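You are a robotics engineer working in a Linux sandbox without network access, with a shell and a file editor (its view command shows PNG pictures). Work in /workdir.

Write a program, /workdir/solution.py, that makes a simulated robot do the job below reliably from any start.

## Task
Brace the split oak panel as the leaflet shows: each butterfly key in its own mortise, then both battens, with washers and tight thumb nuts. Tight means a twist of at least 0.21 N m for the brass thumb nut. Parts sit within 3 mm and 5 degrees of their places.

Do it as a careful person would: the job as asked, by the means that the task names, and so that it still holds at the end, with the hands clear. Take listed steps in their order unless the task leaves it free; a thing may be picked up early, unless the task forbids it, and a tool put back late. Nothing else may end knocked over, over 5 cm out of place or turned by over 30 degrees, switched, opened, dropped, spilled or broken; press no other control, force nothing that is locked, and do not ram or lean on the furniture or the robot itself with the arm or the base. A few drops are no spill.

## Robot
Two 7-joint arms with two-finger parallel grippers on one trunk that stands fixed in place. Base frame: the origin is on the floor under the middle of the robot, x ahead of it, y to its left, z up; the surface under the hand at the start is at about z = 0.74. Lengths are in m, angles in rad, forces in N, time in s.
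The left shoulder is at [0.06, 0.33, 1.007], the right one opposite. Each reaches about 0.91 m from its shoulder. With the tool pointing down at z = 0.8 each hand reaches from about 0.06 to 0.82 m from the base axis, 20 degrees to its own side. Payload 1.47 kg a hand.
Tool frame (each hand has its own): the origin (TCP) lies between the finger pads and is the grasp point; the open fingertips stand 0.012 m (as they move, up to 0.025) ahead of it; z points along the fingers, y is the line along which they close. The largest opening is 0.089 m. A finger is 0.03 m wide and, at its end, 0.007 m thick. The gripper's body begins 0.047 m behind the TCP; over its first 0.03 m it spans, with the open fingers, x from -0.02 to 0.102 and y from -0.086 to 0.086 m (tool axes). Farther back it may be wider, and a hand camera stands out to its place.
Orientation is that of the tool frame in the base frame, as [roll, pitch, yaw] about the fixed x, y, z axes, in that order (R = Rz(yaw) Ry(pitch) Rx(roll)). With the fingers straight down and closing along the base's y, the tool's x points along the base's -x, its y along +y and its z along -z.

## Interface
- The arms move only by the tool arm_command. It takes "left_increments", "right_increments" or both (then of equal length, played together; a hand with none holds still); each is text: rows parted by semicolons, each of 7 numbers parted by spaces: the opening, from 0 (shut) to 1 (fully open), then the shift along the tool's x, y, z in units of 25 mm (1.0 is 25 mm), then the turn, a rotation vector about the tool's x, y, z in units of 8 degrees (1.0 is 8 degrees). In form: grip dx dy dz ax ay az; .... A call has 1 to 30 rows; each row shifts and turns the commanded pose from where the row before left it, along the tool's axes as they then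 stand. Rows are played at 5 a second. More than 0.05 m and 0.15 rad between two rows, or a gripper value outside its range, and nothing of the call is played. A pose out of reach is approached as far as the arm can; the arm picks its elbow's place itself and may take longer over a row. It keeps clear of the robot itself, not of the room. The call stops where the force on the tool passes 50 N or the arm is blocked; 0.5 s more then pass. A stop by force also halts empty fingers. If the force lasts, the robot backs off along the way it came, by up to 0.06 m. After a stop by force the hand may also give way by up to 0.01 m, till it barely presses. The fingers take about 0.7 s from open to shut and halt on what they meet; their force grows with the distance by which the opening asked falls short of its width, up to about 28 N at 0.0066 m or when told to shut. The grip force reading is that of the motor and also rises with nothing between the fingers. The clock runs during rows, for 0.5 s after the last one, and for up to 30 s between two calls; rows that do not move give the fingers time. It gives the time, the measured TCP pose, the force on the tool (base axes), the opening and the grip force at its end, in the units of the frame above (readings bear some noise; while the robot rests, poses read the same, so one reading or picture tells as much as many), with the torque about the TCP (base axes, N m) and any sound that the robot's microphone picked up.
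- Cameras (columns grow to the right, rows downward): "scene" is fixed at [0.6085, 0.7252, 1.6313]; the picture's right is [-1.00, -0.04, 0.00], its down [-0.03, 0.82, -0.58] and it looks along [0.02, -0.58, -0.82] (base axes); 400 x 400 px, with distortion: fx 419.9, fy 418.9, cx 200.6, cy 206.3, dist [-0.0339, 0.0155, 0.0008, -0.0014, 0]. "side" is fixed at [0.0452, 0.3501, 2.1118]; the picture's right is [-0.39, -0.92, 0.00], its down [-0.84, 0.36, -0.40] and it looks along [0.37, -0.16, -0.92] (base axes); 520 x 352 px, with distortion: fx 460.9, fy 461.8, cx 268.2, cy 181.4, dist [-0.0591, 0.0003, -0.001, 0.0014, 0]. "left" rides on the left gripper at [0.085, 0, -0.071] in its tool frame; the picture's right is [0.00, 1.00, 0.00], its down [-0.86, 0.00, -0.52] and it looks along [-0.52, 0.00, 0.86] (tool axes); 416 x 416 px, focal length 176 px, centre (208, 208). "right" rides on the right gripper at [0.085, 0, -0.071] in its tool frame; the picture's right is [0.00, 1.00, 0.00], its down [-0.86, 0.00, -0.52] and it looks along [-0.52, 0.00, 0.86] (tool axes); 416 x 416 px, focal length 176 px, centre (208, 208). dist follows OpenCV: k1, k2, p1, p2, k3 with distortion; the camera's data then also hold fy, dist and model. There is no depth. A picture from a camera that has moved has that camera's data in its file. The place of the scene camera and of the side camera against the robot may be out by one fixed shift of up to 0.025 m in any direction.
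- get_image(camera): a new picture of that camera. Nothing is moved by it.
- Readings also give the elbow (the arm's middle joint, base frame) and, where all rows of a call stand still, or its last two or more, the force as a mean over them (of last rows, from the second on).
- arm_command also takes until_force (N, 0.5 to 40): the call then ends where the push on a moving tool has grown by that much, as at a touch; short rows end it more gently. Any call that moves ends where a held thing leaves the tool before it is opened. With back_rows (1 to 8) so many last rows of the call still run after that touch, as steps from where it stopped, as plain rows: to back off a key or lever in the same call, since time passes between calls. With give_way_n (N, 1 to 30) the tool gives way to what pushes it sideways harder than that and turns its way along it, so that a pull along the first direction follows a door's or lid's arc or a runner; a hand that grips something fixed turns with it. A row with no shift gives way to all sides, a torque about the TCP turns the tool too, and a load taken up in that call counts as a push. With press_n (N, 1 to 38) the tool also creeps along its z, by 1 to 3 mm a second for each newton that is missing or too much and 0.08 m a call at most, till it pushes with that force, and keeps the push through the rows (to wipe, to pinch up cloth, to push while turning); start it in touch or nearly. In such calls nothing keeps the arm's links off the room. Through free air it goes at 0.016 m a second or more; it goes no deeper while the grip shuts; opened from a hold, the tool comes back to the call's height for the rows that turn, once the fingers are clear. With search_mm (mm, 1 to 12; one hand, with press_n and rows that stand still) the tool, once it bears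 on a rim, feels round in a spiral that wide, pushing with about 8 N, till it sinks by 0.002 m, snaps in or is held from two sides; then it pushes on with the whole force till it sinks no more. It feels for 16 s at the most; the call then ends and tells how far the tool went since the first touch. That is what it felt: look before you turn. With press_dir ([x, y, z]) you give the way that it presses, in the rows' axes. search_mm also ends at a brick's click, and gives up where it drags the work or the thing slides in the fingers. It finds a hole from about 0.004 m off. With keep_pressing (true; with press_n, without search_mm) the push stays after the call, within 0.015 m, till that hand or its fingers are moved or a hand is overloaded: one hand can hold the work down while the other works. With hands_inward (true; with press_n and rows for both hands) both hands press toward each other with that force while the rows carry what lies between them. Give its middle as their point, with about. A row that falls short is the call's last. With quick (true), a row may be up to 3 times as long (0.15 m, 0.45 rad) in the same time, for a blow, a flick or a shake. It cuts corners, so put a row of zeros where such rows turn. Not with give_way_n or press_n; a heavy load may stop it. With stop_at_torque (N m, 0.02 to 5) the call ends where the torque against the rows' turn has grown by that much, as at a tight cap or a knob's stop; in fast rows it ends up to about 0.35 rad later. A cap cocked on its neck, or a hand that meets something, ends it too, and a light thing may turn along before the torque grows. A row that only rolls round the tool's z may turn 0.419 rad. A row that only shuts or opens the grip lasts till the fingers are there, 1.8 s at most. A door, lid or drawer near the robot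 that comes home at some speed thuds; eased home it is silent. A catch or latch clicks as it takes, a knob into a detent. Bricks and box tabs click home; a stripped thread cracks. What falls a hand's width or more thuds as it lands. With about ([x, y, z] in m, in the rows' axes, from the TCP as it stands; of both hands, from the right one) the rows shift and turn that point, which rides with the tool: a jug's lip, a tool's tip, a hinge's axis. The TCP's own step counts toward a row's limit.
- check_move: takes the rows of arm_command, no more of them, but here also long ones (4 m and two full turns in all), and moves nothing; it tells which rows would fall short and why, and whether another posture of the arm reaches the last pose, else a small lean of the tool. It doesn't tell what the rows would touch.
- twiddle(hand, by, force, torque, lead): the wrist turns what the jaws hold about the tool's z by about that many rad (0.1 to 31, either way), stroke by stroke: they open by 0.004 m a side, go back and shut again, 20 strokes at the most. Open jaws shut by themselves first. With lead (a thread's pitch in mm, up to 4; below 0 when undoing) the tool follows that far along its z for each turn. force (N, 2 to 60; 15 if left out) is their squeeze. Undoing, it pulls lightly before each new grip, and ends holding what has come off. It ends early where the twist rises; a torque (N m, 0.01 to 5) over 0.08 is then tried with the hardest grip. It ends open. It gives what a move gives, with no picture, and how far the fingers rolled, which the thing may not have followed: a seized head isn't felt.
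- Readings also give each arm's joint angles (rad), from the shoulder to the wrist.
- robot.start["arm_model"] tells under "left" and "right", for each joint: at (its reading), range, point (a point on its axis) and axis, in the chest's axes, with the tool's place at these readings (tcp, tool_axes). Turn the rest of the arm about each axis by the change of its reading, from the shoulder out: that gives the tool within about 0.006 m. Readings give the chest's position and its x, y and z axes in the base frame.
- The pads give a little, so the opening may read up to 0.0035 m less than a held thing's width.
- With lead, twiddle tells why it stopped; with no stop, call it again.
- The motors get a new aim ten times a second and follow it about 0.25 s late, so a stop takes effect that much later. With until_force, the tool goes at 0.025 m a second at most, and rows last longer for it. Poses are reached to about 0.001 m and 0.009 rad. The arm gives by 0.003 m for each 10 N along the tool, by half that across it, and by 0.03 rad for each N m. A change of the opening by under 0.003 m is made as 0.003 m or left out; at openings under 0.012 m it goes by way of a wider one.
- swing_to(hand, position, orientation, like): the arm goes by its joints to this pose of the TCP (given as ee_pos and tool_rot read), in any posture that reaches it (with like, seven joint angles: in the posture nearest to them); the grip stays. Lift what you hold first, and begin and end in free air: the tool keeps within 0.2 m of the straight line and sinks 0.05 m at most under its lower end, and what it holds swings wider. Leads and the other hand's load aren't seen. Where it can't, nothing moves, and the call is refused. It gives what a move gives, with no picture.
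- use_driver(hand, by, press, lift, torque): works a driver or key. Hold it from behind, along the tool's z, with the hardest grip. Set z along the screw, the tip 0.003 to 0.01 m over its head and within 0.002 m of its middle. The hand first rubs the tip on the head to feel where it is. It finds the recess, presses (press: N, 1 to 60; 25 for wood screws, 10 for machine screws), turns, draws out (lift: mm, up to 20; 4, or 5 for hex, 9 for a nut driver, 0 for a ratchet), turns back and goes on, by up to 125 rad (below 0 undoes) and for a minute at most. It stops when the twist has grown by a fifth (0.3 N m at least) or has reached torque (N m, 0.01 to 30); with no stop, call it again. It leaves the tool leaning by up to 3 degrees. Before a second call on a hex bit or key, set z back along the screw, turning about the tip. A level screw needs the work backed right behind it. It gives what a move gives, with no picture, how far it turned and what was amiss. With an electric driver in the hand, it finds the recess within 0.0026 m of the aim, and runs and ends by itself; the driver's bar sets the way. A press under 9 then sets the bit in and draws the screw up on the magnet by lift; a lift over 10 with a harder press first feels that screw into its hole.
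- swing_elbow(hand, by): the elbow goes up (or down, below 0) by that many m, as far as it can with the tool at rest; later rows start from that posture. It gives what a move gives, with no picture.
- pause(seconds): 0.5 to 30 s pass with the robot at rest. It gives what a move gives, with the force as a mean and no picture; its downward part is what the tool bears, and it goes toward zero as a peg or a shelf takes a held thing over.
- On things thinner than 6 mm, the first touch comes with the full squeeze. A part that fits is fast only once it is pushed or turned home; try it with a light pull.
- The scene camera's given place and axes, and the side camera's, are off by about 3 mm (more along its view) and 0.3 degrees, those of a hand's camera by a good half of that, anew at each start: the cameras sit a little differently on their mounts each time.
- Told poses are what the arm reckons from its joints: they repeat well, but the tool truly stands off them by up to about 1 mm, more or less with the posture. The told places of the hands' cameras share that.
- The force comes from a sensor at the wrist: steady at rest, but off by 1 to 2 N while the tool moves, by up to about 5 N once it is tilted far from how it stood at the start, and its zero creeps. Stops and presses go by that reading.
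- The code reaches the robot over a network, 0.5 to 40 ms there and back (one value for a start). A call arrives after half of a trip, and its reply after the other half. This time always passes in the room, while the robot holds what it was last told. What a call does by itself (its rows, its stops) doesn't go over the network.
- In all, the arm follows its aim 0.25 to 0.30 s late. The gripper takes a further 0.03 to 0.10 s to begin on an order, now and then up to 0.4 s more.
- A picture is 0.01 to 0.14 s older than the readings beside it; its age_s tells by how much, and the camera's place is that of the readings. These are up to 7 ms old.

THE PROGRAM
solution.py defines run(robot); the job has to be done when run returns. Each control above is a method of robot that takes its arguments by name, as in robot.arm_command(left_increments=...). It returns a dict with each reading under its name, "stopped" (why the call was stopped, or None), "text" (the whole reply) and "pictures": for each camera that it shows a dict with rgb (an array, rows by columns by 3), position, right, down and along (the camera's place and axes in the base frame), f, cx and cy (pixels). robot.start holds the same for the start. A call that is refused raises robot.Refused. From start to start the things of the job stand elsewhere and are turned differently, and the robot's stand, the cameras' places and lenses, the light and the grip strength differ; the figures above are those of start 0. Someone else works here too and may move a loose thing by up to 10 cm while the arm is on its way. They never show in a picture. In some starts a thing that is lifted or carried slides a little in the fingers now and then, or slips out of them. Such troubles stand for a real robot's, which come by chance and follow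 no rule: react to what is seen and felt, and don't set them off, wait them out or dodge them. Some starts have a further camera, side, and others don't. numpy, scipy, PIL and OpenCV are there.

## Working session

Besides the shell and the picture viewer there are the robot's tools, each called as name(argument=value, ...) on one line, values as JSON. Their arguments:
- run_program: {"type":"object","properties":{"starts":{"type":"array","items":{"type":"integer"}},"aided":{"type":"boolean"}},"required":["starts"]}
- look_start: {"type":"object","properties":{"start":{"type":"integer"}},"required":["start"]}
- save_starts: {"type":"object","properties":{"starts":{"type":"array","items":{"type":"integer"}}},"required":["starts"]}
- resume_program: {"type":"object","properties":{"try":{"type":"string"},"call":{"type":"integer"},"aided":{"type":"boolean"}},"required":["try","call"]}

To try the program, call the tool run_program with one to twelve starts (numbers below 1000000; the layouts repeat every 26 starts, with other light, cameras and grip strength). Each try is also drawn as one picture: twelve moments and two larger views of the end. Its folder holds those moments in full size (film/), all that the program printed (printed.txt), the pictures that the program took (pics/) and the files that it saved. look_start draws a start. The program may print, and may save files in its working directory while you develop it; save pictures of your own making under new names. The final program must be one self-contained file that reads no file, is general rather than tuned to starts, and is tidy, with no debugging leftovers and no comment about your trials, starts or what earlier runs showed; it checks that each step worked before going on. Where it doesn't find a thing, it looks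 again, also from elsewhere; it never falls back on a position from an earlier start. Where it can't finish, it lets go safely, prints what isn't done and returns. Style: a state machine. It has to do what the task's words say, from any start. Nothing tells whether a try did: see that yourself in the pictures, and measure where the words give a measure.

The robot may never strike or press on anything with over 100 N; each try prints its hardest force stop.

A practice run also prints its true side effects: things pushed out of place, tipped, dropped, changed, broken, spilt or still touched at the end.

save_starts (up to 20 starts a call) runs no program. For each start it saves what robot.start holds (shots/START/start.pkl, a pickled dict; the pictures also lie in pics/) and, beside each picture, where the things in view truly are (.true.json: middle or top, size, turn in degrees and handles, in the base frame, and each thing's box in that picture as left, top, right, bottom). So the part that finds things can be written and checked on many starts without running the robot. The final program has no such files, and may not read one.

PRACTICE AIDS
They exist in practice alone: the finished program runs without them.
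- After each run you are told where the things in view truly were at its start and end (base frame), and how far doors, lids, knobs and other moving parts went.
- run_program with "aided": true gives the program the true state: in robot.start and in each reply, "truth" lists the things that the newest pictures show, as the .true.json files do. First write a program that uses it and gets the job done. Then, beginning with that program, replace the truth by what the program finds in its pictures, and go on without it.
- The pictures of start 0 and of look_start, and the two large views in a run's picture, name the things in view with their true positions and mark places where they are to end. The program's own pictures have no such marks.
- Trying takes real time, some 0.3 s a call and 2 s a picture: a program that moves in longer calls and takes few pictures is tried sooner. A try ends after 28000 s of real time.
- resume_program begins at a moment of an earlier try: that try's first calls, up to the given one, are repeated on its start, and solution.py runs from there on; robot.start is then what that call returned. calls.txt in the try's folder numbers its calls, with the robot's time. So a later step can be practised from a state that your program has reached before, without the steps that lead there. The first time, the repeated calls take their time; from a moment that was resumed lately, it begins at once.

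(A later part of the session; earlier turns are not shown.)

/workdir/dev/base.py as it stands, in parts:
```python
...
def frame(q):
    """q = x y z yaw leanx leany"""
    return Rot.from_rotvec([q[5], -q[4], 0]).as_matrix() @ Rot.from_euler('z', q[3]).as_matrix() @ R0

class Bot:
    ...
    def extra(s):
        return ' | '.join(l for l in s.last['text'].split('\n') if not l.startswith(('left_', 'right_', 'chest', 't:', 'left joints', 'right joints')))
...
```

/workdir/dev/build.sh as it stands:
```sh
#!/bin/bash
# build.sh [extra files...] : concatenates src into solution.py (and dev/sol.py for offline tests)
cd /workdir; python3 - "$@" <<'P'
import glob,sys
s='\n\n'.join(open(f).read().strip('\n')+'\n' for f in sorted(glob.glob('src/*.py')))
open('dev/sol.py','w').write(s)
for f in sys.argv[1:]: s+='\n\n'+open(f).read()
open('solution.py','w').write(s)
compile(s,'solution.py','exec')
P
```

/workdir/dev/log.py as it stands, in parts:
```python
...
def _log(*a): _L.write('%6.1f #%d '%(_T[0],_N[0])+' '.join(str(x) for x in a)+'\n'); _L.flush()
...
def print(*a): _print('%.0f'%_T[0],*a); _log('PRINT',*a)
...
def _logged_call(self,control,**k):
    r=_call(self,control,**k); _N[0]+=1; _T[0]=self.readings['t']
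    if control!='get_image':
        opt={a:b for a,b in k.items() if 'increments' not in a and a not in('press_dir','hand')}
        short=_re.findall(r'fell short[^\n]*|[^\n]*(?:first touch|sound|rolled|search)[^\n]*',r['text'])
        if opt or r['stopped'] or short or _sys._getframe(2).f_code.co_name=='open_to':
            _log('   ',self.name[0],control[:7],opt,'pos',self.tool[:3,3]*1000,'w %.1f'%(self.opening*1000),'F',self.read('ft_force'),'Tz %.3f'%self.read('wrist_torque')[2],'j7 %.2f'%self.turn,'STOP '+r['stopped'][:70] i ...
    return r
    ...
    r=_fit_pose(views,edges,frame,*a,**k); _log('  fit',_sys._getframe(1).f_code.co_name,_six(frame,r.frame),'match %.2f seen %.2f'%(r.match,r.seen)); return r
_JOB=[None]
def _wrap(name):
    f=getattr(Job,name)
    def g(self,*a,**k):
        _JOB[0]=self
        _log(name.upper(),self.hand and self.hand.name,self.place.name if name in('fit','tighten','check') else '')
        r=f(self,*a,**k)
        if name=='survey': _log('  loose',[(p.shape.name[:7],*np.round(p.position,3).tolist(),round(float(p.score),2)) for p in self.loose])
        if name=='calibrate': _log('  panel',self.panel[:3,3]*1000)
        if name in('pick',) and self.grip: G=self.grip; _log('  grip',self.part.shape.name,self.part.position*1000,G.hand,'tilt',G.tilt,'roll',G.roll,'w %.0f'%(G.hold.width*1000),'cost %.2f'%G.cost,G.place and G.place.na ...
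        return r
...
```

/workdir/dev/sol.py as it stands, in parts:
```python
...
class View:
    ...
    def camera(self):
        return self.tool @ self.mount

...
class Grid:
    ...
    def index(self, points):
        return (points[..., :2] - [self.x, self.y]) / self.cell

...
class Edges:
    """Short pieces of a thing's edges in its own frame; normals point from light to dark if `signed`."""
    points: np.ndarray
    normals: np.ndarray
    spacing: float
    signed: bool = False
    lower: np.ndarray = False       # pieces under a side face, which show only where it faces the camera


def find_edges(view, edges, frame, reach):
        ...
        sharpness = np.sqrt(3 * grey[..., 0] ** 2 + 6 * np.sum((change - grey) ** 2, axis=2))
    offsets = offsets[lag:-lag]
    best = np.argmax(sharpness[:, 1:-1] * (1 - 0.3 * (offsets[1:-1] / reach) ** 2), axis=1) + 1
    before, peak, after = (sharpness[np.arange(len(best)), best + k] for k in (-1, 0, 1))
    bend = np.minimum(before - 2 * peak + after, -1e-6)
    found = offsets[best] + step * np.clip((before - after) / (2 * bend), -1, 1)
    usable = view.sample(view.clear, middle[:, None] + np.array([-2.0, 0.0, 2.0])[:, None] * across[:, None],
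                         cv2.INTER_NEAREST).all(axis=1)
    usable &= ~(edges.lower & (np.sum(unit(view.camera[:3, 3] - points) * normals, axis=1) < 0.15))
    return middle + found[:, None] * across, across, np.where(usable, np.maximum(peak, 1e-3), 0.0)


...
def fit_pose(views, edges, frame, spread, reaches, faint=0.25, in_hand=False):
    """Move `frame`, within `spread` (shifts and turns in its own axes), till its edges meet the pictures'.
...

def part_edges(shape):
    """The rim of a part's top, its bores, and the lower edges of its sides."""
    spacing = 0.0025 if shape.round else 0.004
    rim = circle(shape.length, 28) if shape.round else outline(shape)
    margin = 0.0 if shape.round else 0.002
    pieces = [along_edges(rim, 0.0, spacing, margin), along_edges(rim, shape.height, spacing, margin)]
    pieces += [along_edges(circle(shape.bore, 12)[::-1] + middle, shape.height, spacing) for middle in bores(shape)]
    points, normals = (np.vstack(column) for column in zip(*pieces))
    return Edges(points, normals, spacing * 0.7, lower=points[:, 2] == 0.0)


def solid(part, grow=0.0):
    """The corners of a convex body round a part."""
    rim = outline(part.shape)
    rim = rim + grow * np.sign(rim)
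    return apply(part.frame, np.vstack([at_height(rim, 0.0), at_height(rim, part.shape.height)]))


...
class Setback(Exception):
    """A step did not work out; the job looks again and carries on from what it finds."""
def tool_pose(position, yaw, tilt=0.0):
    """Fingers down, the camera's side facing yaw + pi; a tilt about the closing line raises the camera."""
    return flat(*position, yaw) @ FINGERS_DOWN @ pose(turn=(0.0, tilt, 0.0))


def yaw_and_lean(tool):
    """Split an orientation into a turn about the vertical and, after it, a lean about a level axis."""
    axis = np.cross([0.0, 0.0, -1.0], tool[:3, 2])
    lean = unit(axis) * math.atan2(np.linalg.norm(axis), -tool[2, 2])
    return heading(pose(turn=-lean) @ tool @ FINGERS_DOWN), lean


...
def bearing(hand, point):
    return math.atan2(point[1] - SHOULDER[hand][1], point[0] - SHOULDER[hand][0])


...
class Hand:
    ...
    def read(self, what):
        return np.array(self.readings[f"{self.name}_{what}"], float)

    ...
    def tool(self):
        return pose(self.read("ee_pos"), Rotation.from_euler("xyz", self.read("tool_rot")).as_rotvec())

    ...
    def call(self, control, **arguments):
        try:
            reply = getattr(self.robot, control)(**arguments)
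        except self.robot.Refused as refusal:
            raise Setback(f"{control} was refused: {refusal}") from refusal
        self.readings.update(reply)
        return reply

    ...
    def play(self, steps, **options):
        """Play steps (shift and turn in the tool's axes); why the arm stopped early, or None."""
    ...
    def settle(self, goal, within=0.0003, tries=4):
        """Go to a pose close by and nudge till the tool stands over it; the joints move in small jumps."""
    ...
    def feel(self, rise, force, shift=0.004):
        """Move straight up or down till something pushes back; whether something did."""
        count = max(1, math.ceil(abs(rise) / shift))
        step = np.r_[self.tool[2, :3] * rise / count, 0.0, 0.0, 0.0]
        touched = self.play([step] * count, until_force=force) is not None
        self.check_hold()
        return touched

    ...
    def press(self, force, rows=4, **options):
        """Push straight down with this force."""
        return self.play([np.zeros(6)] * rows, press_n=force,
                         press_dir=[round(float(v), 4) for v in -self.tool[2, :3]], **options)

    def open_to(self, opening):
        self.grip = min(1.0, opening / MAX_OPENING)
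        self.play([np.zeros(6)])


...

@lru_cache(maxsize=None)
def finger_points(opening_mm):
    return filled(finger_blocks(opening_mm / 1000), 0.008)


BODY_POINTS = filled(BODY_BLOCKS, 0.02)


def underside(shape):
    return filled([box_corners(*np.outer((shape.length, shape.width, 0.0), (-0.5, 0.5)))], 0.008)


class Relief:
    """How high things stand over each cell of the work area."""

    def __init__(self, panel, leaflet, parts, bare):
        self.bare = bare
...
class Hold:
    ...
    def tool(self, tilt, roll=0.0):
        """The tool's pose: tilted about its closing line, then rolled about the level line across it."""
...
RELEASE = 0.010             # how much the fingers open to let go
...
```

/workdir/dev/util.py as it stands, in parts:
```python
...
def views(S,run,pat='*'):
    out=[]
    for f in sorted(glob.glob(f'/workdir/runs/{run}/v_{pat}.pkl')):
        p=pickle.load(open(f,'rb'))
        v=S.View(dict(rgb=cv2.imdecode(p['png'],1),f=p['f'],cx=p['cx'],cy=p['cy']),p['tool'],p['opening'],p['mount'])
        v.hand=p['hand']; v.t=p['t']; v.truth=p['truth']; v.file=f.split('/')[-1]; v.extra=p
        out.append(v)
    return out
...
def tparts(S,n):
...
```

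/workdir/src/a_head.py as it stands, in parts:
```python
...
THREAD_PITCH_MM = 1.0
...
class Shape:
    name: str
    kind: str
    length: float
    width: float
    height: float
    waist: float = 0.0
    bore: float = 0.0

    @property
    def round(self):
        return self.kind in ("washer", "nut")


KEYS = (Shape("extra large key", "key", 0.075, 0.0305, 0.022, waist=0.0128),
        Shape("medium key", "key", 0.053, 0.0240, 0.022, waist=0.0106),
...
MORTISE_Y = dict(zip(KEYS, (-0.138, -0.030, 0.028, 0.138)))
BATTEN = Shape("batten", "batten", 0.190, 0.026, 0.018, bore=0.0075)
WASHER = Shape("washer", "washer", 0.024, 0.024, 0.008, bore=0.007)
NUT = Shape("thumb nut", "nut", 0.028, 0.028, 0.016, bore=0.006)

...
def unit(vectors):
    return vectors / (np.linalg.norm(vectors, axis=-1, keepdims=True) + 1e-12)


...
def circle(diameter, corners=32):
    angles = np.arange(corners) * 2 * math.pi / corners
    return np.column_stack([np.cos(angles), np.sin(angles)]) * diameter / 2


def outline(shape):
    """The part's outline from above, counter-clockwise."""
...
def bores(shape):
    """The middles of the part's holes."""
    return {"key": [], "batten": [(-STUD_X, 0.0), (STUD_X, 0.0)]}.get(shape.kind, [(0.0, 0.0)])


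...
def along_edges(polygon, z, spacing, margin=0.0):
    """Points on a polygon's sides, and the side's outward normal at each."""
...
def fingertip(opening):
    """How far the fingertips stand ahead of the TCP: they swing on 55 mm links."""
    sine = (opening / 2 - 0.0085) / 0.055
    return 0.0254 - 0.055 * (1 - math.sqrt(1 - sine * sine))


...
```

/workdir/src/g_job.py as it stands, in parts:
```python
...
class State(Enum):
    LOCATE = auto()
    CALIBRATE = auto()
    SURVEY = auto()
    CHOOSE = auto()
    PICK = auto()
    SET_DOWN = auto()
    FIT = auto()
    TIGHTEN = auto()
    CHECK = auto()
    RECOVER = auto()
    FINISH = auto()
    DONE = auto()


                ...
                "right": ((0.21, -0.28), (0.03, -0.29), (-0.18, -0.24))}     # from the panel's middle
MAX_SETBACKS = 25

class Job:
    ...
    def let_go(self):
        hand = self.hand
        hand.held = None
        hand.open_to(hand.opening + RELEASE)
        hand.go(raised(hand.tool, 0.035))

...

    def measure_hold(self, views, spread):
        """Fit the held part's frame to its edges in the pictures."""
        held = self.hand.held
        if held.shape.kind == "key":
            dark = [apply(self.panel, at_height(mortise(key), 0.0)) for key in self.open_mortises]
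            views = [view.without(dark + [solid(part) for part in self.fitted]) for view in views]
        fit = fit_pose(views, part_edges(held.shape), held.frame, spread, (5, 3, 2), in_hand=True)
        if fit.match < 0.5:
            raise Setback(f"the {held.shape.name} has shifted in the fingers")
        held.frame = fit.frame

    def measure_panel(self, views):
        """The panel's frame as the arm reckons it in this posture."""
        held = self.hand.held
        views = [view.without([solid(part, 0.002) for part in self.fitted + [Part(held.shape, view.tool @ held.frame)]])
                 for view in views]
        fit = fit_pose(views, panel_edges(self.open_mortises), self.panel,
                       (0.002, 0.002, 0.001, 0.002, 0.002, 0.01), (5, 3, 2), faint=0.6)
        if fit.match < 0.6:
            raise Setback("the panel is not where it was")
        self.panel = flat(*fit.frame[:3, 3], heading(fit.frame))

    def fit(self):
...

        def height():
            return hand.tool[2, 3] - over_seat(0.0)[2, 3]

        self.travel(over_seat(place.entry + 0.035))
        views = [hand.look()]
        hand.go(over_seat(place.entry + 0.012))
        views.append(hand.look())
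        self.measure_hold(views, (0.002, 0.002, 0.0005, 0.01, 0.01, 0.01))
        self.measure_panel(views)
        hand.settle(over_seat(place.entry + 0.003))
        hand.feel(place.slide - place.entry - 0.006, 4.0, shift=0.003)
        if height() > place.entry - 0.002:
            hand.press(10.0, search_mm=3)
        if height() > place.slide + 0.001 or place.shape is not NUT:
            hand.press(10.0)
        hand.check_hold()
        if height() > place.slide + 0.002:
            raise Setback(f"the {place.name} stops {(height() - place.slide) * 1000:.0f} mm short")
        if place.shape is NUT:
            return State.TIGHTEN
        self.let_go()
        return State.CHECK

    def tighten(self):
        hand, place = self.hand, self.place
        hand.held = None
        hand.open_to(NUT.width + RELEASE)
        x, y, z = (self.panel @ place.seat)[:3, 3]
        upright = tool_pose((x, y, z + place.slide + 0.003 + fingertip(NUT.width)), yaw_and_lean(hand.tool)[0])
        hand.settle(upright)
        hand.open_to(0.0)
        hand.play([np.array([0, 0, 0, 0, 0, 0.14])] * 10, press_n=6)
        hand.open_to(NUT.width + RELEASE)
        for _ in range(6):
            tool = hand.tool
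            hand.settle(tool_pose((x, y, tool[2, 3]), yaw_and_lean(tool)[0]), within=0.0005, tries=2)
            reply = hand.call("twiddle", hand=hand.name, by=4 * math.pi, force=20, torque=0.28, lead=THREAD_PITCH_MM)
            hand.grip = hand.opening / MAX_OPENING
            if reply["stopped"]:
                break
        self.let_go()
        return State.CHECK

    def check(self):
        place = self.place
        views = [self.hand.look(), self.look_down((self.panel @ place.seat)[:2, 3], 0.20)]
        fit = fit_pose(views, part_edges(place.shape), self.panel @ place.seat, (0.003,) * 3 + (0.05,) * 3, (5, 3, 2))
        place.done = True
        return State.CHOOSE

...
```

View /workdir/v/hold.png

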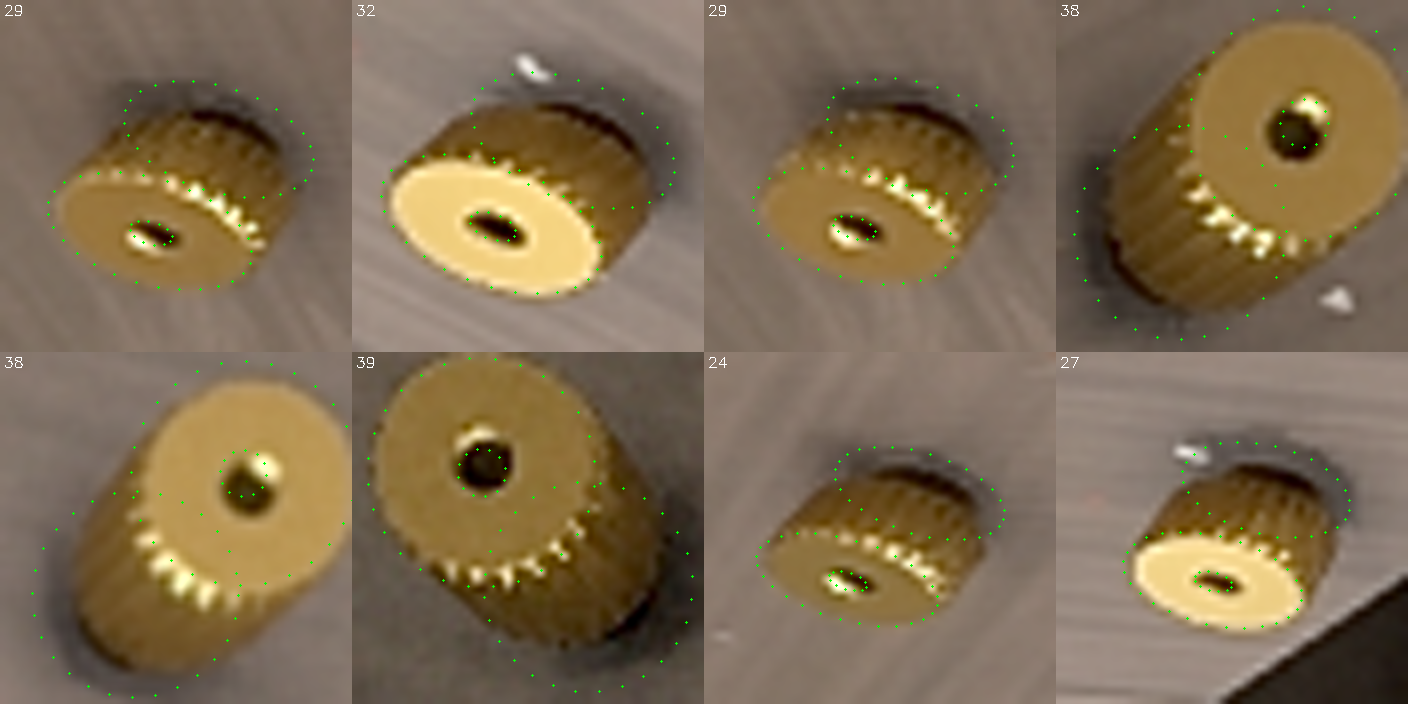

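```bash
cd /workdir && mkdir -p bak && cp -r src bak/src_012 && python3 - <<'E'
import re
def sub(f,a,b,n=1):
    s=open(f).read(); assert s.count(a)>=1,(f,a); open(f,'w').write(s.replace(a,b)) 
sub('src/a_head.py','''    waist: float = 0.0
    bore: float = 0.0
''','''    bevel: float
    waist: float = 0.0
    bore: float = 0.0
    collar: float = 0.0             # the height of the narrow neck under a nut's head
''')
s=open('src/a_head.py').read()
s=s.replace('0.022, waist','0.022, 0.0012, waist').replace('0.018, bore=0.0075','0.018, 0.0008, bore=0.0075').replace('0.008, bore=0.007)','0.008, 0.0006, bore=0.007)').replace('0.016, bore=0.006)','0.016, 0.0010, bore=0.006, collar=0.0045)')
open('src/a_head.py','w').write(s)
sub('src/b_view.py','''    lower: np.ndarray = False       # pieces under a side face, which show only where it faces the camera
''','''    caps: np.ndarray = None         # of a solid: 1 for pieces round its top, -1 for those round its underside
    creases: np.ndarray = None      # whether a piece shows between two faces in view, or else as an outline
''')
sub('src/b_view.py','''    usable &= ~(edges.lower & (np.sum(unit(view.camera[:3, 3] - points) * normals, axis=1) < 0.15))
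''','''    if edges.caps is not None:
        sight = unit(view.camera[:3, 3] - points)
        faces = (np.sum(sight * normals, axis=1) > 0.12).astype(int) + (sight @ frame[:3, 2] * edges.caps > 0.12)
        usable &= faces == 1 + edges.creases
''')
s=open('src/d_parts.py').read()
a=s.index('def part_edges'); b=s.index('def solid(')
s=s[:a]+'''@lru_cache(maxsize=None)
def part_edges(shape):
    """The rims and bores of a part's top and underside. Of a bevel, the middle makes the outline."""
    spacing, margin = (0.0025, 0.0) if shape.round else (0.004, 0.002)
    rims = [(circle(shape.length, 28) if shape.round else outline(shape), shape.bevel)]
    rims += [(circle(shape.bore, 12)[::-1] + middle, 0.0) for middle in bores(shape)]
    pieces = []
    for (rim, bevel), (z, cap), crease in product(rims, ((shape.collar, -1), (shape.height, 1)), (False, True)):
        points, normals = along_edges(rim, z - cap * bevel * (1 if crease else 0.5), spacing, margin * bool(bevel))
        pieces.append((points - normals * bevel * (0 if crease else 0.5), normals,
                       np.full(len(points), cap), np.full(len(points), crease)))
    points, normals, caps, creases = map(np.concatenate, zip(*pieces))
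    return Edges(points, normals, spacing * 0.7, caps=caps, creases=creases)


'''+s[b:]
open('src/d_parts.py','w').write(s)
E
dev/build.sh dev/log.py; cat > dev/t_hold3.py <<'E'
import sys; sys.path.insert(0,'dev')
import sol as S, numpy as np, cv2
from util import *
np.set_printoptions(precision=1,suppress=True,linewidth=200)
shapes={s.name:s for s in (*S.KEYS,S.BATTEN,S.WASHER,S.NUT)}
def six(A,B):
    d=np.linalg.inv(A)@B; return np.r_[d[:3,3],S.Rotation.from_matrix(d[:3,:3]).as_rotvec()]*1000
for run in sys.argv[1:]:
  vs=views(S,run,'*_fit')
  for a,b in zip(vs[::2],vs[1::2]):
    name,fr=a.extra['held']; sh=shapes[name]
    tr=[]
    for v in (a,b):
        W=v.tool@fr
        T=min([(np.linalg.norm(f[:3,3]-W[:3,3]),i,f) for i,(s,f) in enumerate(tparts(S,v.truth))])[2]
        tr.append((np.linalg.inv(W)@T)[:3,3]*1000)
    sp=(0.0003,0.002,0.0005,0.02,0.004,0.004) if sh.kind=='key' else (0.002,0.0003,0.0005,0.004,0.02,0.004) if sh.kind=='batten' else (0.002,0.002,0.0005,0.01,0.01,0.01)
    r=[S.fit_pose(w,S.part_edges(sh),fr,sp,(5,3,2),in_hand=True) for w in ([a],[b],[a,b])]
    print(a.file[:7],name[:6],'truth',np.mean(tr,0),*['| %s %.2f'%(six(fr,x.frame)[:3],x.match) for x in r],six(fr,r[2].frame)[3:])
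E
python3 dev/t_hold3.py 012_start1
```

```text
v_019_l small  truth [ 0.1 -0.2 -0.5] | [ 0.1  0.1 -0.1] 0.83 | [0.  0.3 0.1] 0.75 | [0.1 0.2 0.1] 0.79 [-15.6   1.    0.9]
v_034_l small  truth [ 0.1 -0.1 -0.1] | [-0.  -0.4 -0. ] 0.88 | [-0.  -0.5  0.1] 0.67 | [-0.1 -0.5  0.1] 0.77 [14.7  1.9 -2.5]
v_040_l large  truth [-0.1  1.1 -0.1] | [-0.1  1.6 -0.3] 0.93 | [-0.2  1.6 -0.2] 0.93 | [-0.2  1.7 -0.3] 0.91 [22.1 -3.4  2.6]
v_046_l medium truth [ 0.2  0.5 -0.8] | [-0.2 -0.1 -0.1] 0.92 | [-0.1 -1.7 -0.4] 0.69 | [-0.1 -0.2 -0.2] 0.57 [ 6.9  0.5 -0.9]
v_050_l medium truth [0.3 0.5 0.1] | [-0.1  0.5 -0.1] 0.92 | [ 0.   0.6 -0. ] 0.83 | [-0.1  0.6 -0.1] 0.88 [15.1 -1.7  1.5]
v_054_l medium truth [0.2 0.1 0.7] | [-0.1  0.7 -0.1] 0.92 | [-0.1  0.7  0.1] 0.81 | [-0.1  0.7  0.1] 0.88 [15.  -2.4  2.1]
v_062_l extra  truth [-0.3  0.4  0.1] | [-0.3 -0.2 -0. ] 0.94 | [-0.2  0.  -0.2] 0.96 | [-0.3 -0.1 -0.1] 0.95 [10.2  0.5 -2.1]
v_068_l batten truth [-0.5  0.2 -0.6] | [-0.  -0.2  0.4] 0.95 | [-0.1 -0.3  0.8] 0.95 | [-0.1 -0.3  0.8] 0.92 [ 0.6 -6.7 -2.2]
v_074_r batten truth [1.7 0.3 0.2] | [ 1.5 -0.   0.7] 0.71 | [ 1.5 -0.   0.8] 0.76 | [ 1.5 -0.   0.9] 0.74 [-0.  -3.6  2.2]
v_091_l washer truth [ 0.5 -0.3  0.4] | [ 0.7 -0.2 -0. ] 0.73 | [ 0.8 -0.3 -0.1] 0.76 | [ 0.7 -0.2 -0.1] 0.73 [ 1.5 -5.3  0. ]
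v_097_l washer truth [ 0.3 -0.1 -0.1] | [-0.1 -0.5  0. ] 0.73 | [-0.3 -0.6  0. ] 0.77 | [-0.2 -0.6  0.1] 0.76 [ 0.6 -0.4  0. ]
v_103_l washer truth [ 0.2  0.2 -0.1] | [-0.2  0.   0. ] 0.71 | [ 0.3  0.1 -0. ] 0.70 | [ 0.1  0.1 -0. ] 0.74 [-3.  -0.2  0. ]
```

```bash
cd /workdir && python3 - <<'E'
s=open('src/g_job.py').read()
a=s.index('    def measure_hold'); b=s.index('    def measure_panel')
s=s[:a]+'''    def measure_hold(self, views):
        """Fit the held part's frame to its edges in the pictures. Flat pads leave it only a slide or a swing."""
        held = self.hand.held
        closing = np.abs(held.frame[1, :3])
        shifts, turns = np.array([0.002, 0.002, 0.0005]) * (1 - 0.85 * closing), 0.004 + 0.016 * closing
        fit = fit_pose(views, part_edges(held.shape), held.frame, (*shifts, *turns), (5, 3, 2), in_hand=True)
        if fit.match < 0.5:
            raise Setback(f"the {held.shape.name} has shifted in the fingers")
        held.frame = fit.frame

'''+s[b:]
s=s.replace("self.measure_hold(views, (0.002, 0.002, 0.0005, 0.01, 0.01, 0.01))","self.measure_hold(views[:1])")
s=s.replace("            return State.TIGHTEN\n        self.let_go()","            return State.THREAD\n        self.let_go()")
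s=s.replace("    TIGHTEN = auto()","    THREAD = auto()\n    TIGHTEN = auto()")
a=s.index('    def tighten'); b=s.index('    def check')
s=s[:a]+'''    def round_nut(self, height, turn):
        """Stand the open fingers upright round a nut that is this high over its seat."""
        hand = self.hand
        x, y, z = (self.panel @ self.place.seat)[:3, 3]
        hand.open_to(NUT.width + RELEASE)
        hand.settle(tool_pose((x, y, z + height + 0.003 + fingertip(NUT.width)), bearing(hand.name, (x, y)) + math.pi + turn))

    def thread(self):
        """Turn the nut on under a light push, till its thread holds against a pull."""
        hand = self.hand
        hand.held = None
        for _ in range(3):
            self.round_nut(self.place.slide, 1.7)
            hand.open_to(0.0)
            hand.play([np.array([0, 0, 0, 0, 0, 0.14])] * 25, press_n=6)
            if hand.feel(0.004, 5.0, shift=0.001):
                return State.TIGHTEN
            hand.press(6.0)
        raise Setback(f"the {self.place.name} does not take its thread")

    def tighten(self):
        hand, place = self.hand, self.place
        height = place.slide
        for _ in range(6):
            self.round_nut(height, 0.0)
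            start = hand.tool[2, 3]
            reply = hand.call("twiddle", hand=hand.name, by=4 * math.pi, force=20, torque=0.27, lead=THREAD_PITCH_MM)
            height = max(height - start + hand.tool[2, 3], 0.0)
            if reply["stopped"]:
                break
        self.round_nut(height, 0.0)
        hand.play([np.zeros(6)] * 3)
        hand.open_to(0.0)
        for _ in range(4):
            hand.play([np.array([0, 0, 0, 0, 0, 0.02])] + [np.zeros(6)] * 2, stop_at_torque=2.0)
        self.let_go()
        return State.CHECK

'''+s[b:]
s=s.replace("MAX_SETBACKS = 25","MAX_SETBACKS = 8")
open('src/g_job.py','w').write(s)
s=open('dev/log.py').read()
s=s.replace("        _log(name.upper()","""        if name in('recover','thread','choose'): _dump(self,name)
        _log(name.upper()""")
s=s.replace("_JOB=[None]","""_JOB=[None]
def _dump(J,name):
    P=lambda p: p and (p.shape.name,p.frame)
    _pickle.dump(dict(state=name,panel=J.panel,leaflet=J.leaflet,bare=cv2.imencode('.png',(J.bare*255).astype(np.uint8))[1],loose=[P(p) for p in J.loose],done=[p.done for p in J.places],hand=J.hand and J.hand.name,
        hands={n:(h.mount,P(h.held),h.held_width,h.grip) for n,h in J.hands.items()},part=P(J.part),place=J.place and J.place.name,readings={k:v for k,v in J.hands['left'].readings.items() if k.startswith(('left_','right_'))}),open('s_%04d_%s.pkl'%(_N[0],name),'wb'))""")
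s=s.replace("'Tz %.3f'%self.read('wrist_torque')[2]","'Tz %.3f'%self.read('wrist_torque')[2],'yaw %.3f'%yaw_and_lean(self.tool)[0]")
open('dev/log.py','w').write(s)
E
dev/build.sh dev/log.py
```

```text
(no output)
```

run_program(starts=[0,2], aided=true)

```text
start 0: the program ran to its end; ended at 1022 s after 617 calls; force stops 0; side effects: none; picture: runs/013_start0/film.png
truly, at the start (base frame, m): small butterfly key middle [0.676, -0.12, 0.751], turned 33.0 degrees; large butterfly key middle [0.588, 0.475, 0.751], turned 107.0 degrees; medium butterfly key middle [0.717, 0.44, 0.751], turned -26.0 degrees; extra large butterfly key middle [0.366, -0.072, 0.751], turned -153.0 degrees; pale batten middle [0.453, 0.373, 0.749], turned 107.0 degrees; pale batten middle [0.439, 0.124, 0.749], turned -165.0 degrees; thick white washer middle [0.809, 0.463, 0.744], turned -173.0 degrees; thick white washer middle [0.764, 0.165, 0.744], turned -23.0 degrees; thick white washer middle [0.615, -0.175, 0.744], turned 152.0 degrees; thick white washer middle [0.446, -0.086, 0.744], turned -118.0 degrees; brass thumb nut middle [0.661, 0.475, 0.748], turned -14.0 degrees; brass thumb nut middle [0.63, 0.406, 0.748], turned -35.0 degrees; brass thumb nut middle [0.548, -0.091, 0.748], turned -169.0 degrees; brass thumb nut middle [0.748, -0.2, 0.748], turned -20.0 degrees; gilt capital middle [0.434, -0.288, 0.748], turned -90.0 degrees; split oak panel middle [0.614, 0.125, 0.776], turned -90.0 degrees
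truly, at the end (base frame, m): small butterfly key middle [0.614, 0.264, 0.772], turned -90.0 degrees; large butterfly key middle [0.615, 0.154, 0.772], turned 90.0 degrees; medium butterfly key middle [0.614, 0.095, 0.772], turned -90.0 degrees; extra large butterfly key middle [0.615, -0.012, 0.772], turned -90.0 degrees; pale batten middle [0.615, 0.04, 0.779], turned 90.0 degrees; pale batten middle [0.615, 0.211, 0.779], turned -90.0 degrees; thick white washer middle [0.683, 0.04, 0.792], turned 136.0 degrees; thick white washer middle [0.683, 0.211, 0.792], turned 34.0 degrees; thick white washer middle [0.547, 0.04, 0.792], turned 168.0 degrees; thick white washer middle [0.546, 0.211, 0.792], turned -89.0 degrees; brass thumb nut middle [0.547, 0.04, 0.808], turned 92.0 degrees; brass thumb nut middle [0.682, 0.211, 0.804], turned -51.0 degrees; brass thumb nut middle [0.548, -0.091, 0.748], turned -169.0 degrees; brass thumb nut middle [0.546, 0.04, 0.824], turned -44.0 degrees; gilt gable middle [0.399, -0.55, 0.767], turned -90.0 degrees; red column middle [0.464, -0.41, 0.79], turned -90.0 degrees
248 fit: the second batten stops 18 mm short
282 fit: the second batten stops 11 mm short
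316 fit: the second batten stops 16 mm short
349 fit: the second batten stops 17 mm short
416 fit: the first batten stops 3 mm short
590 fit: the washer on the far stud of the first batten stops 18 mm short
902 thread: the thumb nut on the near stud of the first batten does not take its thread
977 fit: the thumb nut on the near stud of the first batten stops 9 mm short
1015 fit: the thumb nut on the near stud of the first batten stops 8 mm short
1015 not done: the thumb nut on the far stud of the first batten
1015 not done: the thumb nut on the near stud of the first batten
1015 not done: the thumb nut on the near stud of the second batten

start 2: the program ran to its end; ended at 1185 s after 690 calls; force stops 0; side effects: none; picture: runs/013_start2/film.png
truly, at the start (base frame, m): small butterfly key middle [0.644, -0.117, 0.751], turned -114.0 degrees; large butterfly key middle [0.603, 0.437, 0.751], turned 97.0 degrees; medium butterfly key middle [0.375, 0.35, 0.751], turned 51.0 degrees; extra large butterfly key middle [0.513, -0.173, 0.751], turned -109.0 degrees; pale batten middle [0.566, 0.37, 0.749], turned -87.0 degrees; pale batten middle [0.714, 0.149, 0.749], turned 15.0 degrees; thick white washer middle [0.404, 0.081, 0.744], turned 173.0 degrees; thick white washer middle [0.424, 0.463, 0.744], turned -80.0 degrees; thick white washer middle [0.741, -0.181, 0.744], turned -46.0 degrees; thick white washer middle [0.702, -0.1, 0.744], turned -36.0 degrees; brass thumb nut middle [0.701, 0.334, 0.748], turned -85.0 degrees; brass thumb nut middle [0.789, 0.373, 0.748], turned 8.0 degrees; brass thumb nut middle [0.716, -0.022, 0.748], turned 28.0 degrees; brass thumb nut middle [0.502, -0.11, 0.748], turned -70.0 degrees;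 split oak panel middle [0.564, 0.125, 0.776], turned -90.0 degrees; gilt capital middle [0.384, -0.288, 0.748], turned -90.0 degrees
truly, at the end (base frame, m): small butterfly key middle [0.563, 0.263, 0.772], turned 91.0 degrees; large butterfly key middle [0.563, 0.152, 0.772], turned -90.0 degrees; medium butterfly key middle [0.563, 0.094, 0.772], turned -90.0 degrees; extra large butterfly key middle [0.563, -0.013, 0.772], turned -90.0 degrees; pale batten middle [0.563, 0.209, 0.779], turned -90.0 degrees; pale batten middle [0.564, 0.039, 0.779], turned 90.0 degrees; thick white washer middle [0.496, 0.039, 0.792], turned -173.0 degrees; thick white washer middle [0.631, 0.039, 0.792], turned -124.0 degrees; thick white washer middle [0.495, 0.209, 0.792], turned -15.0 degrees; thick white washer middle [0.631, 0.21, 0.792], turned 102.0 degrees; brass thumb nut middle [0.631, 0.039, 0.808], turned -45.0 degrees; brass thumb nut middle [0.494, 0.04, 0.824], turned -91.0 degrees; brass thumb nut middle [0.495, 0.209, 0.804], turned 11.0 degrees; brass thumb nut middle [0.495, 0.039, 0.808], turned 105.0 degrees; gilt gable middle [0.349, -0.55, 0.767], turned -90.0 degrees; red column middle [0.414, -0.41, 0.79], turned -90.0 degrees
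440 fit: the washer on the far stud of the second batten stops 4 mm short
553 thread: the thumb nut on the far stud of the first batten does not take its thread
657 thread: the thumb nut on the near stud of the first batten does not take its thread
732 fit: the thumb nut on the near stud of the first batten stops 8 mm short
1031 fit: the panel is not where it was
1054 fit: the panel is not where it was
1098 fit: the thumb nut on the near stud of the first batten stops 9 mm short
1138 fit: the thumb nut on the near stud of the first batten stops 8 mm short
1178 fit: the thumb nut on the near stud of the first batten stops 8 mm short
1178 not done: the thumb nut on the far stud of the first batten
1178 not done: the thumb nut on the near stud of the first batten
1178 not done: the thumb nut on the far stud of the second batten
```

```bash
cd /workdir && ls -l --time-style=full-iso runs/013_start0 runs/013_start2 | awk '{print $7,$9}' | awk 'NR%25==3' | head -30; grep -v "  look" runs/013_start0/log.txt | cut -c1-250 | grep -E "FIT|PRINT|measure|until_force': 4.0} pos \[(5[3-9]|6[0-9]).* (79|8[0-9])|press_n|check" | head -120
```

```text
00:00:00.000000000 calls.txt
13:12:02.488397203 s_0362_choose.pkl
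13:04:42.936705151 v_011_l_surveyD.pkl
13:06:24.120341793 v_036_r_pick.pkl
13:09:40.317112014 v_061_l_fit.pkl
13:12:02.465356146 v_086_r_checkD.pkl
13:20:50.975221226 v_111_l_pickD.pkl
13:33:50.691584066 film
13:17:00.836978278 s_0475_choose.pkl
13:04:42.001408152 v_010_l_surveyD.pkl
13:06:30.283991632 v_035_r_pickD.pkl
13:08:56.893948345 v_060_l_checkD.pkl
13:11:25.072888941 v_085_l_pickD.pkl
13:16:59.095725253 v_110_l_surveyD.pkl
13:30:26.658761356 v_135_l_pickD.pkl
  83.6 #48 FIT right extra large key
  88.0 #52   fit measure_hold [-0.   0.3 -0.3 20.2 -5.   5.3] match 0.92 seen 0.27
  88.0 #52   fit measure_panel [-0.9  0.   0.2 -1.2  1.3  2.4] match 0.94 seen 0.32
  90.5 #54     r arm_com {'until_force': 4.0} pos [613.7 -13.3 790.8] w 74.9 F [-0.2  0.2  0.6] Tz 0.010 yaw -1.575 j7 1.17 STOP stopped in row 5 (right hand): the force on the tool changed by as muc 
  91.8 #55     r arm_com {'press_n': 10.0} pos [614.1 -12.9 790.4] w 74.9 F [-2.7 -1.4  8.9] Tz 0.040 yaw -1.573 j7 1.17  
  97.8 #61   fit check [-0.1  1.4  1.2 -1.   4.1 -2.2] match 0.72 seen 0.29
 115.3 #70 FIT left medium key
 121.4 #74   fit measure_hold [ 0.  -0.3 -0.3 18.5  0.6 -0.6] match 0.72 seen 0.26
 121.4 #74   fit measure_panel [ 0.6 -0.   0.7  1.   1.  -0.9] match 0.83 seen 0.54
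 127.7 #80     l arm_com {'until_force': 4.0} pos [613.5  95.7 795.8] w 52.8 F [0.6 0.  0.6] Tz -0.030 yaw 1.578 j7 -1.20 STOP stopped in row 5 (left hand): the force on the tool changed by as much 
 129.1 #81     l arm_com {'press_n': 10.0} pos [613.7  95.6 795.5] w 52.8 F [-4.9  2.1 11.6] Tz -0.120 yaw 1.578 j7 -1.20  
 135.7 #87   fit check [ -1.   -1.9  -0.5 -74.   14.9  21.6] match 0.80 seen 0.29
 146.4 #94     l arm_com {'until_force': 4.0} pos [588.  474.4 771.6] w 81.9 F [ 0.4 -0.2  0.6] Tz -0.010 yaw 1.868 j7 -1.59  
 149.3 #96 FIT left large key
 154.1 #100   fit measure_hold [-0.   1.  -0.2  3.7 -0.2  0.1] match 0.66 seen 0.26
 154.1 #100   fit measure_panel [ 0.   0.3 -0.3  1.2 -0.6 -1.2] match 0.91 seen 0.66
 157.4 #103     l arm_com {'until_force': 4.0} pos [614. 153. 793.] w 64.0 F [ 0.2 -0.3  1.2] Tz 0.000 yaw 1.576 j7 -1.23 STOP stopped in row 5 (left hand): the force on the tool changed by as much 
 158.7 #104     l arm_com {'press_n': 10.0} pos [614.4 152.7 792.8] w 64.0 F [-3.6  0.9  9.7] Tz 0.060 yaw 1.576 j7 -1.22  
 165.1 #110   fit check [  1.   -0.7  -1.4 -83.8  -5.9   5.5] match 0.69 seen 0.29
 209.5 #135 FIT left small key
 215.2 #139   fit measure_hold [ 0.  -0.1 -0.1  5.6  0.1 -0.1] match 0.75 seen 0.25
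 215.2 #139   fit measure_panel [ 0.1 -0.1 -0.1 -0.7  0.7 -3.2] match 0.95 seen 0.36
 218.7 #142     l arm_com {'until_force': 4.0} pos [614.  263.7 797. ] w 42.0 F [ 0.7 -0.3  0.7] Tz -0.010 yaw 1.575 j7 -1.50 STOP stopped in row 5 (left hand): the force on the tool changed by as much 
 220.1 #143     l arm_com {'press_n': 10.0} pos [614.3 263.6 796.8] w 42.0 F [-5.2  0.3 11.6] Tz -0.070 yaw 1.575 j7 -1.49  
 226.6 #149   fit check [  0.1  -1.2  -0.3 -85.5  -2.9  20.7] match 0.79 seen 0.29
 237.3 #157 FIT left second batten
 241.4 #161   fit measure_hold [-0.2  0.2  0.5 -0.9 -1.1  0.1] match 0.72 seen 0.22
 241.4 #161   fit measure_panel [0.5 0.4 0.1 1.1 0.6 2.3] match 0.98 seen 0.51
 247.1 #166     l arm_com {'until_force': 4.0} pos [613.9 211.2 817.6] w 25.9 F [ 0.2 -1.5  0.8] Tz -0.020 yaw -3.140 j7 -0.07 STOP stopped in row 10 (left hand): the force on the tool changed by as muc 
 248.4 #167     l arm_com {'press_n': 10.0} pos [614.3 211.3 817.6] w 25.9 F [-3.5 -0.6  9.2] Tz -0.040 yaw -3.140 j7 -0.07  
 248.4 #167 PRINT fit: the second batten stops 18 mm short
 270.4 #181 FIT left second batten
 275.4 #185   fit measure_hold [ 1.5 -0.3  0.7  0.9  5.4 -1.7] match 0.75 seen 0.22
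 275.4 #185   fit measure_panel [ 0.1 -0.3  0.  -0.   0.8  0.6] match 0.98 seen 0.52
 280.3 #189     l arm_com {'until_force': 4.0} pos [613.4 211.5 817.9] w 25.9 F [-0.1 -0.4  1.4] Tz 0.010 yaw -3.140 j7 -0.13 STOP stopped in row 10 (left hand): the force on the tool changed by as muc 
 281.6 #190     l arm_com {'press_n': 10.0} pos [613.1 211.1 810.8] w 25.9 F [ 0.1 -0.5  0. ] Tz -0.040 yaw -3.140 j7 -0.13  
 281.6 #190 PRINT fit: the second batten stops 11 mm short
 303.6 #204 FIT left second batten
 308.8 #208   fit measure_hold [ 1.4 -0.2  0.7  0.8  0.  -1.7] match 0.74 seen 0.22
 308.8 #208   fit measure_panel [-0.1  0.2 -0.2  0.5  0.1 -0.6] match 0.97 seen 0.52
 315.2 #214     l arm_com {'until_force': 4.0} pos [613.2 211.2 817.5] w 25.9 F [-0.2 -0.3  0.5] Tz -0.010 yaw -3.137 j7 -0.16 STOP stopped in row 10 (left hand): the force on the tool changed by as muc 
 316.5 #215     l arm_com {'press_n': 10.0} pos [613.8 210.9 815.5] w 25.9 F [-2.8  0.2  7.6] Tz 0.010 yaw -3.135 j7 -0.16  
 316.5 #215 PRINT fit: the second batten stops 16 mm short
 337.5 #228 FIT left second batten
 342.9 #232   fit measure_hold [  1.1  -0.3   1.2   0.9 -11.4  -1.2] match 0.78 seen 0.22
 342.9 #232   fit measure_panel [0.2 0.1 0.5 0.1 0.6 0.6] match 0.98 seen 0.52
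 347.7 #236     l arm_com {'until_force': 4.0} pos [613.6 211.3 818. ] w 25.9 F [-0.4 -1.4  1.5] Tz -0.070 yaw -3.138 j7 -0.13 STOP stopped in row 10 (left hand): the force on the tool changed by as muc 
 349.1 #237     l arm_com {'press_n': 10.0} pos [613.3 211.5 816.4] w 25.9 F [-3.  -1.5  8.3] Tz -0.070 yaw -3.138 j7 -0.13  
 349.1 #237 PRINT fit: the second batten stops 17 mm short
 371.9 #252 FIT left second batten
 377.1 #256   fit measure_hold [ 0.1 -0.2  0.7  0.8 -1.2 -0. ] match 0.79 seen 0.22
 377.1 #256   fit measure_panel [-0.  -0.3 -0.   1.   0.6  0.2] match 0.98 seen 0.52
 384.7 #262     l arm_com {'until_force': 4.0} pos [614.5 211.1 799.8] w 25.9 F [ 0.6 -0.7  1. ] Tz -0.010 yaw -3.138 j7 -0.15 STOP stopped in row 15 (left hand): the force on the tool changed by as muc 
 386.0 #263     l arm_com {'press_n': 10.0} pos [615.4 210.9 799.8] w 25.9 F [-3.4 -1.3 10.4] Tz 0.040 yaw -3.138 j7 -0.15  
 390.5 #268   fit check [  0.6  -0.9   3.1 -13.7 -26.8   3.2] match 0.85 seen 0.27
 402.4 #278 FIT left first batten
 407.8 #282   fit measure_hold [ 0.1 -0.3  0.7  0.8  1.3  0. ] match 0.82 seen 0.22
 407.8 #282   fit measure_panel [-0.5 -0.2  0.5  0.1  0.5  0.2] match 0.98 seen 0.44
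 414.5 #286     l arm_com {'until_force': 4.0} pos [614.6  40.  816.6] w 25.9 F [ 0.2 -0.2 -0.1] Tz -0.020 yaw -3.135 j7 0.18 STOP stopped in row 10 (left hand): the force on the tool changed by as muc 
 415.8 #287     l arm_com {'press_n': 10.0} pos [614.9  39.9 802.3] w 25.9 F [ 0.4 -0.2  0.8] Tz -0.020 yaw -3.135 j7 0.17  
 415.8 #287 PRINT fit: the first batten stops 3 mm short
 437.9 #300 FIT left first batten
 444.5 #304   fit measure_hold [ 1.1 -0.3  0.8  1.1 -8.6 -1.2] match 0.79 seen 0.22
 444.5 #304   fit measure_panel [-0.1  0.3  0.3 -0.1  0.3 -0.4] match 0.97 seen 0.45
 449.3 #306     l arm_com {'until_force': 4.0} pos [613.7  39.7 799.8] w 25.9 F [-0.6  0.4  1.2] Tz -0.040 yaw -3.135 j7 0.21 STOP stopped in row 15 (left hand): the force on the tool changed by as muc 
 450.7 #307     l arm_com {'press_n': 10.0} pos [614.1  39.7 799.8] w 25.9 F [-3.2  2.1 10.4] Tz -0.120 yaw -3.135 j7 0.21  
 455.9 #313   fit check [  0.3   0.1   2.    4.1 -20.9   6.4] match 0.85 seen 0.27
 467.1 #323 FIT left washer on the near stud of the second batten
 471.8 #327   fit measure_hold [-0.1 -0.4 -0.1 -1.5 -2.1  0. ] match 0.70 seen 0.28
 471.8 #327   fit measure_panel [ 0.2  0.2 -1.  -0.4  0.4  2. ] match 1.00 seen 0.35
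 478.1 #333     l arm_com {'until_force': 4.0} pos [545.8 211.  814.4] w 23.1 F [ 0.2 -0.5  1.5] Tz 0.000 yaw 2.882 j7 -0.33 STOP stopped in row 9 (left hand): the force on the tool changed by as much 
 479.4 #334     l arm_com {'press_n': 10.0} pos [546.8 210.9 814.2] w 23.1 F [-2.6  0.1 11. ] Tz 0.020 yaw 2.884 j7 -0.33  
 484.1 #339   fit check [  0.9  -0.2  -0.3 -18.1 -18.2  -0. ] match 0.82 seen 0.30
 499.1 #349 FIT right washer on the near stud of the first batten
 503.3 #353   fit measure_hold [ 0.1 -0.   0.   0.6 -0.9  0. ] match 0.55 seen 0.26
 503.3 #353   fit measure_panel [-1.7  0.4 -0.4 -0.2  0.2  4.2] match 1.00 seen 0.35
 506.9 #355     r arm_com {'until_force': 4.0} pos [546.1  40.  814.5] w 23.1 F [0.2 0.4 1.3] Tz -0.030 yaw -2.605 j7 0.17 STOP stopped in row 9 (right hand): the force on the tool changed by as muc 
 508.2 #356     r arm_com {'press_n': 10.0} pos [546.2  40.1 814.4] w 23.1 F [-1.7 -0.6  9.6] Tz -0.030 yaw -2.604 j7 0.17  
 513.5 #362   fit check [ 0.3  0.6 -0.6 -2.4 26.6 -0.5] match 0.79 seen 0.30
 531.1 #372 FIT left washer on the far stud of the second batten
 534.9 #376   fit measure_hold [ -0.3  -0.2  -0.1 -15.   -1.3   0. ] match 0.70 seen 0.27
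 534.9 #376   fit measure_panel [ 2.4 -0.8  0.7 -0.9  0.7 -4.8] match 1.00 seen 0.49
 540.0 #382     l arm_com {'until_force': 4.0} pos [680.3 212.8 836.2] w 23.4 F [ 0.2 -0.2  0.8] Tz 0.000 yaw 2.884 j7 -0.27 STOP stopped in row 4 (left hand): the force on the tool changed by as much 
 544.8 #383     l arm_com {'press_n': 10.0, 'search_mm': 3} pos [679.8 211.1 815.9] w 23.4 F [-0.2 -0.6  1.5] Tz 0.000 yaw 2.886 j7 -0.28 STOP stopped in row 4 (left hand): it sank and bears again, or is held from ['the left tool went since the first
 546.1 #384     l arm_com {'press_n': 10.0} pos [679.9 211.1 815.9] w 23.4 F [-5.6  0.  10.4] Tz 0.010 yaw 2.885 j7 -0.28  
 551.1 #390   fit check [ -0.1  -1.5   0.2 -17.8  43.6   0.4] match 0.70 seen 0.29
 578.7 #410 FIT left washer on the far stud of the first batten
 584.8 #414   fit measure_hold [ 0.1 -0.3  0.   1.   2.1 -0. ] match 0.79 seen 0.26
 584.8 #414   fit measure_panel [-0.6 -0.3  0.5  1.1  0.5  0.8] match 0.98 seen 0.62
 588.3 #418     l arm_com {'until_force': 4.0} pos [681.9  40.3 833.5] w 23.4 F [-0.2  0.4  0.8] Tz -0.010 yaw 2.624 j7 -0.02 STOP stopped in row 4 (left hand): the force on the tool changed by as much 
 589.7 #419     l arm_com {'press_n': 10.0} pos [682.9  39.7 833.3] w 23.4 F [-3.2  1.3  8.4] Tz -0.020 yaw 2.624 j7 -0.02  
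 589.7 #419 PRINT fit: the washer on the far stud of the first batten stops 18 mm short
 611.2 #432 FIT left washer on the far stud of the first batten
 615.8 #436   fit measure_hold [-0.3 -0.3 -0.2 -1.  -2.2 -0. ] match 0.79 seen 0.27
 615.8 #436   fit measure_panel [-0.  -0.1 -0.1  0.8  0.7 -0.8] match 0.98 seen 0.66
 618.0 #438     l arm_com {'until_force': 4.0} pos [682.5  40.  833.7] w 23.1 F [-0.8  0.4  1.5] Tz 0.000 yaw 2.621 j7 -0.00 STOP stopped in row 4 (left hand): the force on the tool changed by as much 
 622.2 #439     l arm_com {'press_n': 10.0, 'search_mm': 3} pos [682.3  39.9 814.5] w 23.1 F [ 0.2 -0.2  1.6] Tz -0.010 yaw 2.622 j7 0.00 STOP stopped in row 4 (left hand): it sank and bears again, or is held from ['the left tool went since the first
 623.5 #440     l arm_com {'press_n': 10.0} pos [682.4  39.9 814.5] w 23.1 F [-4.6  2.3  9.9] Tz -0.010 yaw 2.622 j7 0.00  
 629.1 #446   fit check [-0.5  0.3 -0.9 31.4 26.2 -0. ] match 0.79 seen 0.30
 639.9 #454 FIT left thumb nut on the far stud of the second batten
 643.9 #458   fit measure_hold [ -0.2  -0.4  -0.2   3.2 -21.8   0. ] match 0.68 seen 0.28
 643.9 #458   fit measure_panel [ 1.   0.2 -0.  -0.7  0.3  1.3] match 0.97 seen 0.50
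 649.1 #464     l arm_com {'until_force': 4.0} pos [685.2 212.  835.8] w 27.3 F [ 0.1 -0.1  0.6] Tz -0.020 yaw -3.138 j7 0.28 STOP stopped in row 4 (left hand): the force on the tool changed by as much 
 653.8 #465     l arm_com {'press_n': 10.0, 'search_mm': 3} pos [682.2 210.8 829.5] w 27.3 F [0.4 0.  2. ] Tz -0.030 yaw -3.134 j7 0.29 STOP stopped in row 4 (left hand): it sank and bears again, or is held from ['the left tool went since the first t
 664.9 #470     l arm_com {'press_n': 6} pos [681.5 209.9 829. ] w 27.3 F [-6.2 -0.5  5.1] Tz 0.000 yaw 1.157 j7 -1.55  
 826.4 #503   fit check [ -0.2  -0.4  -0.9  11.  -48.6  -2.8] match 0.87 seen 0.29
 837.2 #511 FIT left thumb nut on the near stud of the first batten
 843.4 #515   fit measure_hold [-0.2 -0.4  0.   2.8 -8.9  0. ] match 0.83 seen 0.29
 843.4 #515   fit measure_panel [-1.7  1.2 -0.1  3.   0.7  0.3] match 1.00 seen 0.36
 848.7 #521     l arm_com {'until_force': 4.0} pos [546.8  40.6 830.6] w 28.0 F [-0.2  0.1  0.9] Tz 0.000 yaw 2.625 j7 0.13 STOP stopped in row 4 (left hand): the force on the tool changed by as much 
 862.2 #529     l arm_com {'press_n': 6} pos [547.7  41.6 829.8] w 27.6 F [-2.2  2.9  5.9] Tz 0.010 yaw 0.805 j7 -1.55  
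 864.9 #531     l arm_com {'press_n': 6.0} pos [547.7  41.6 829.8] w 27.6 F [-0.2  3.2  6. ] Tz -0.030 yaw 0.807 j7 -1.55  
 881.0 #538     l arm_com {'press_n': 6} pos [546.9  40.8 829.7] w 28.0 F [-0.5  2.5  4. ] Tz 0.010 yaw 0.800 j7 -1.56  
 883.7 #540     l arm_com {'press_n': 6.0} pos [546.9  40.8 829.7] w 28.0 F [-0.9  3.6  6.5] Tz -0.040 yaw 0.800 j7 -1.56  
 899.0 #546     l arm_com {'press_n': 6} pos [547.2  41.2 829.5] w 26.9 F [-1.9  2.5  6. ] Tz 0.020 yaw 0.808 j7 -1.56  
 901.6 #548     l arm_com {'press_n': 6.0} pos [547.2  41.2 829.5] w 26.9 F [-1.1  4.   6.8] Tz -0.020 yaw 0.803 j7 -1.57  
 901.6 #548 PRINT thread: the thumb nut on the near stud of the first batten does not take its thread
 948.6 #577 FIT right thumb nut on the near stud of the first batten
 953.4 #581   fit measure_hold [ 0.  -0.5 -0.2 11.1 -0.  -0. ] match 0.61 seen 0.29
 953.4 #581   fit measure_panel [-0.2  0.3 -0.3 -0.4 -0.6  5. ] match 1.00 seen 0.28
```

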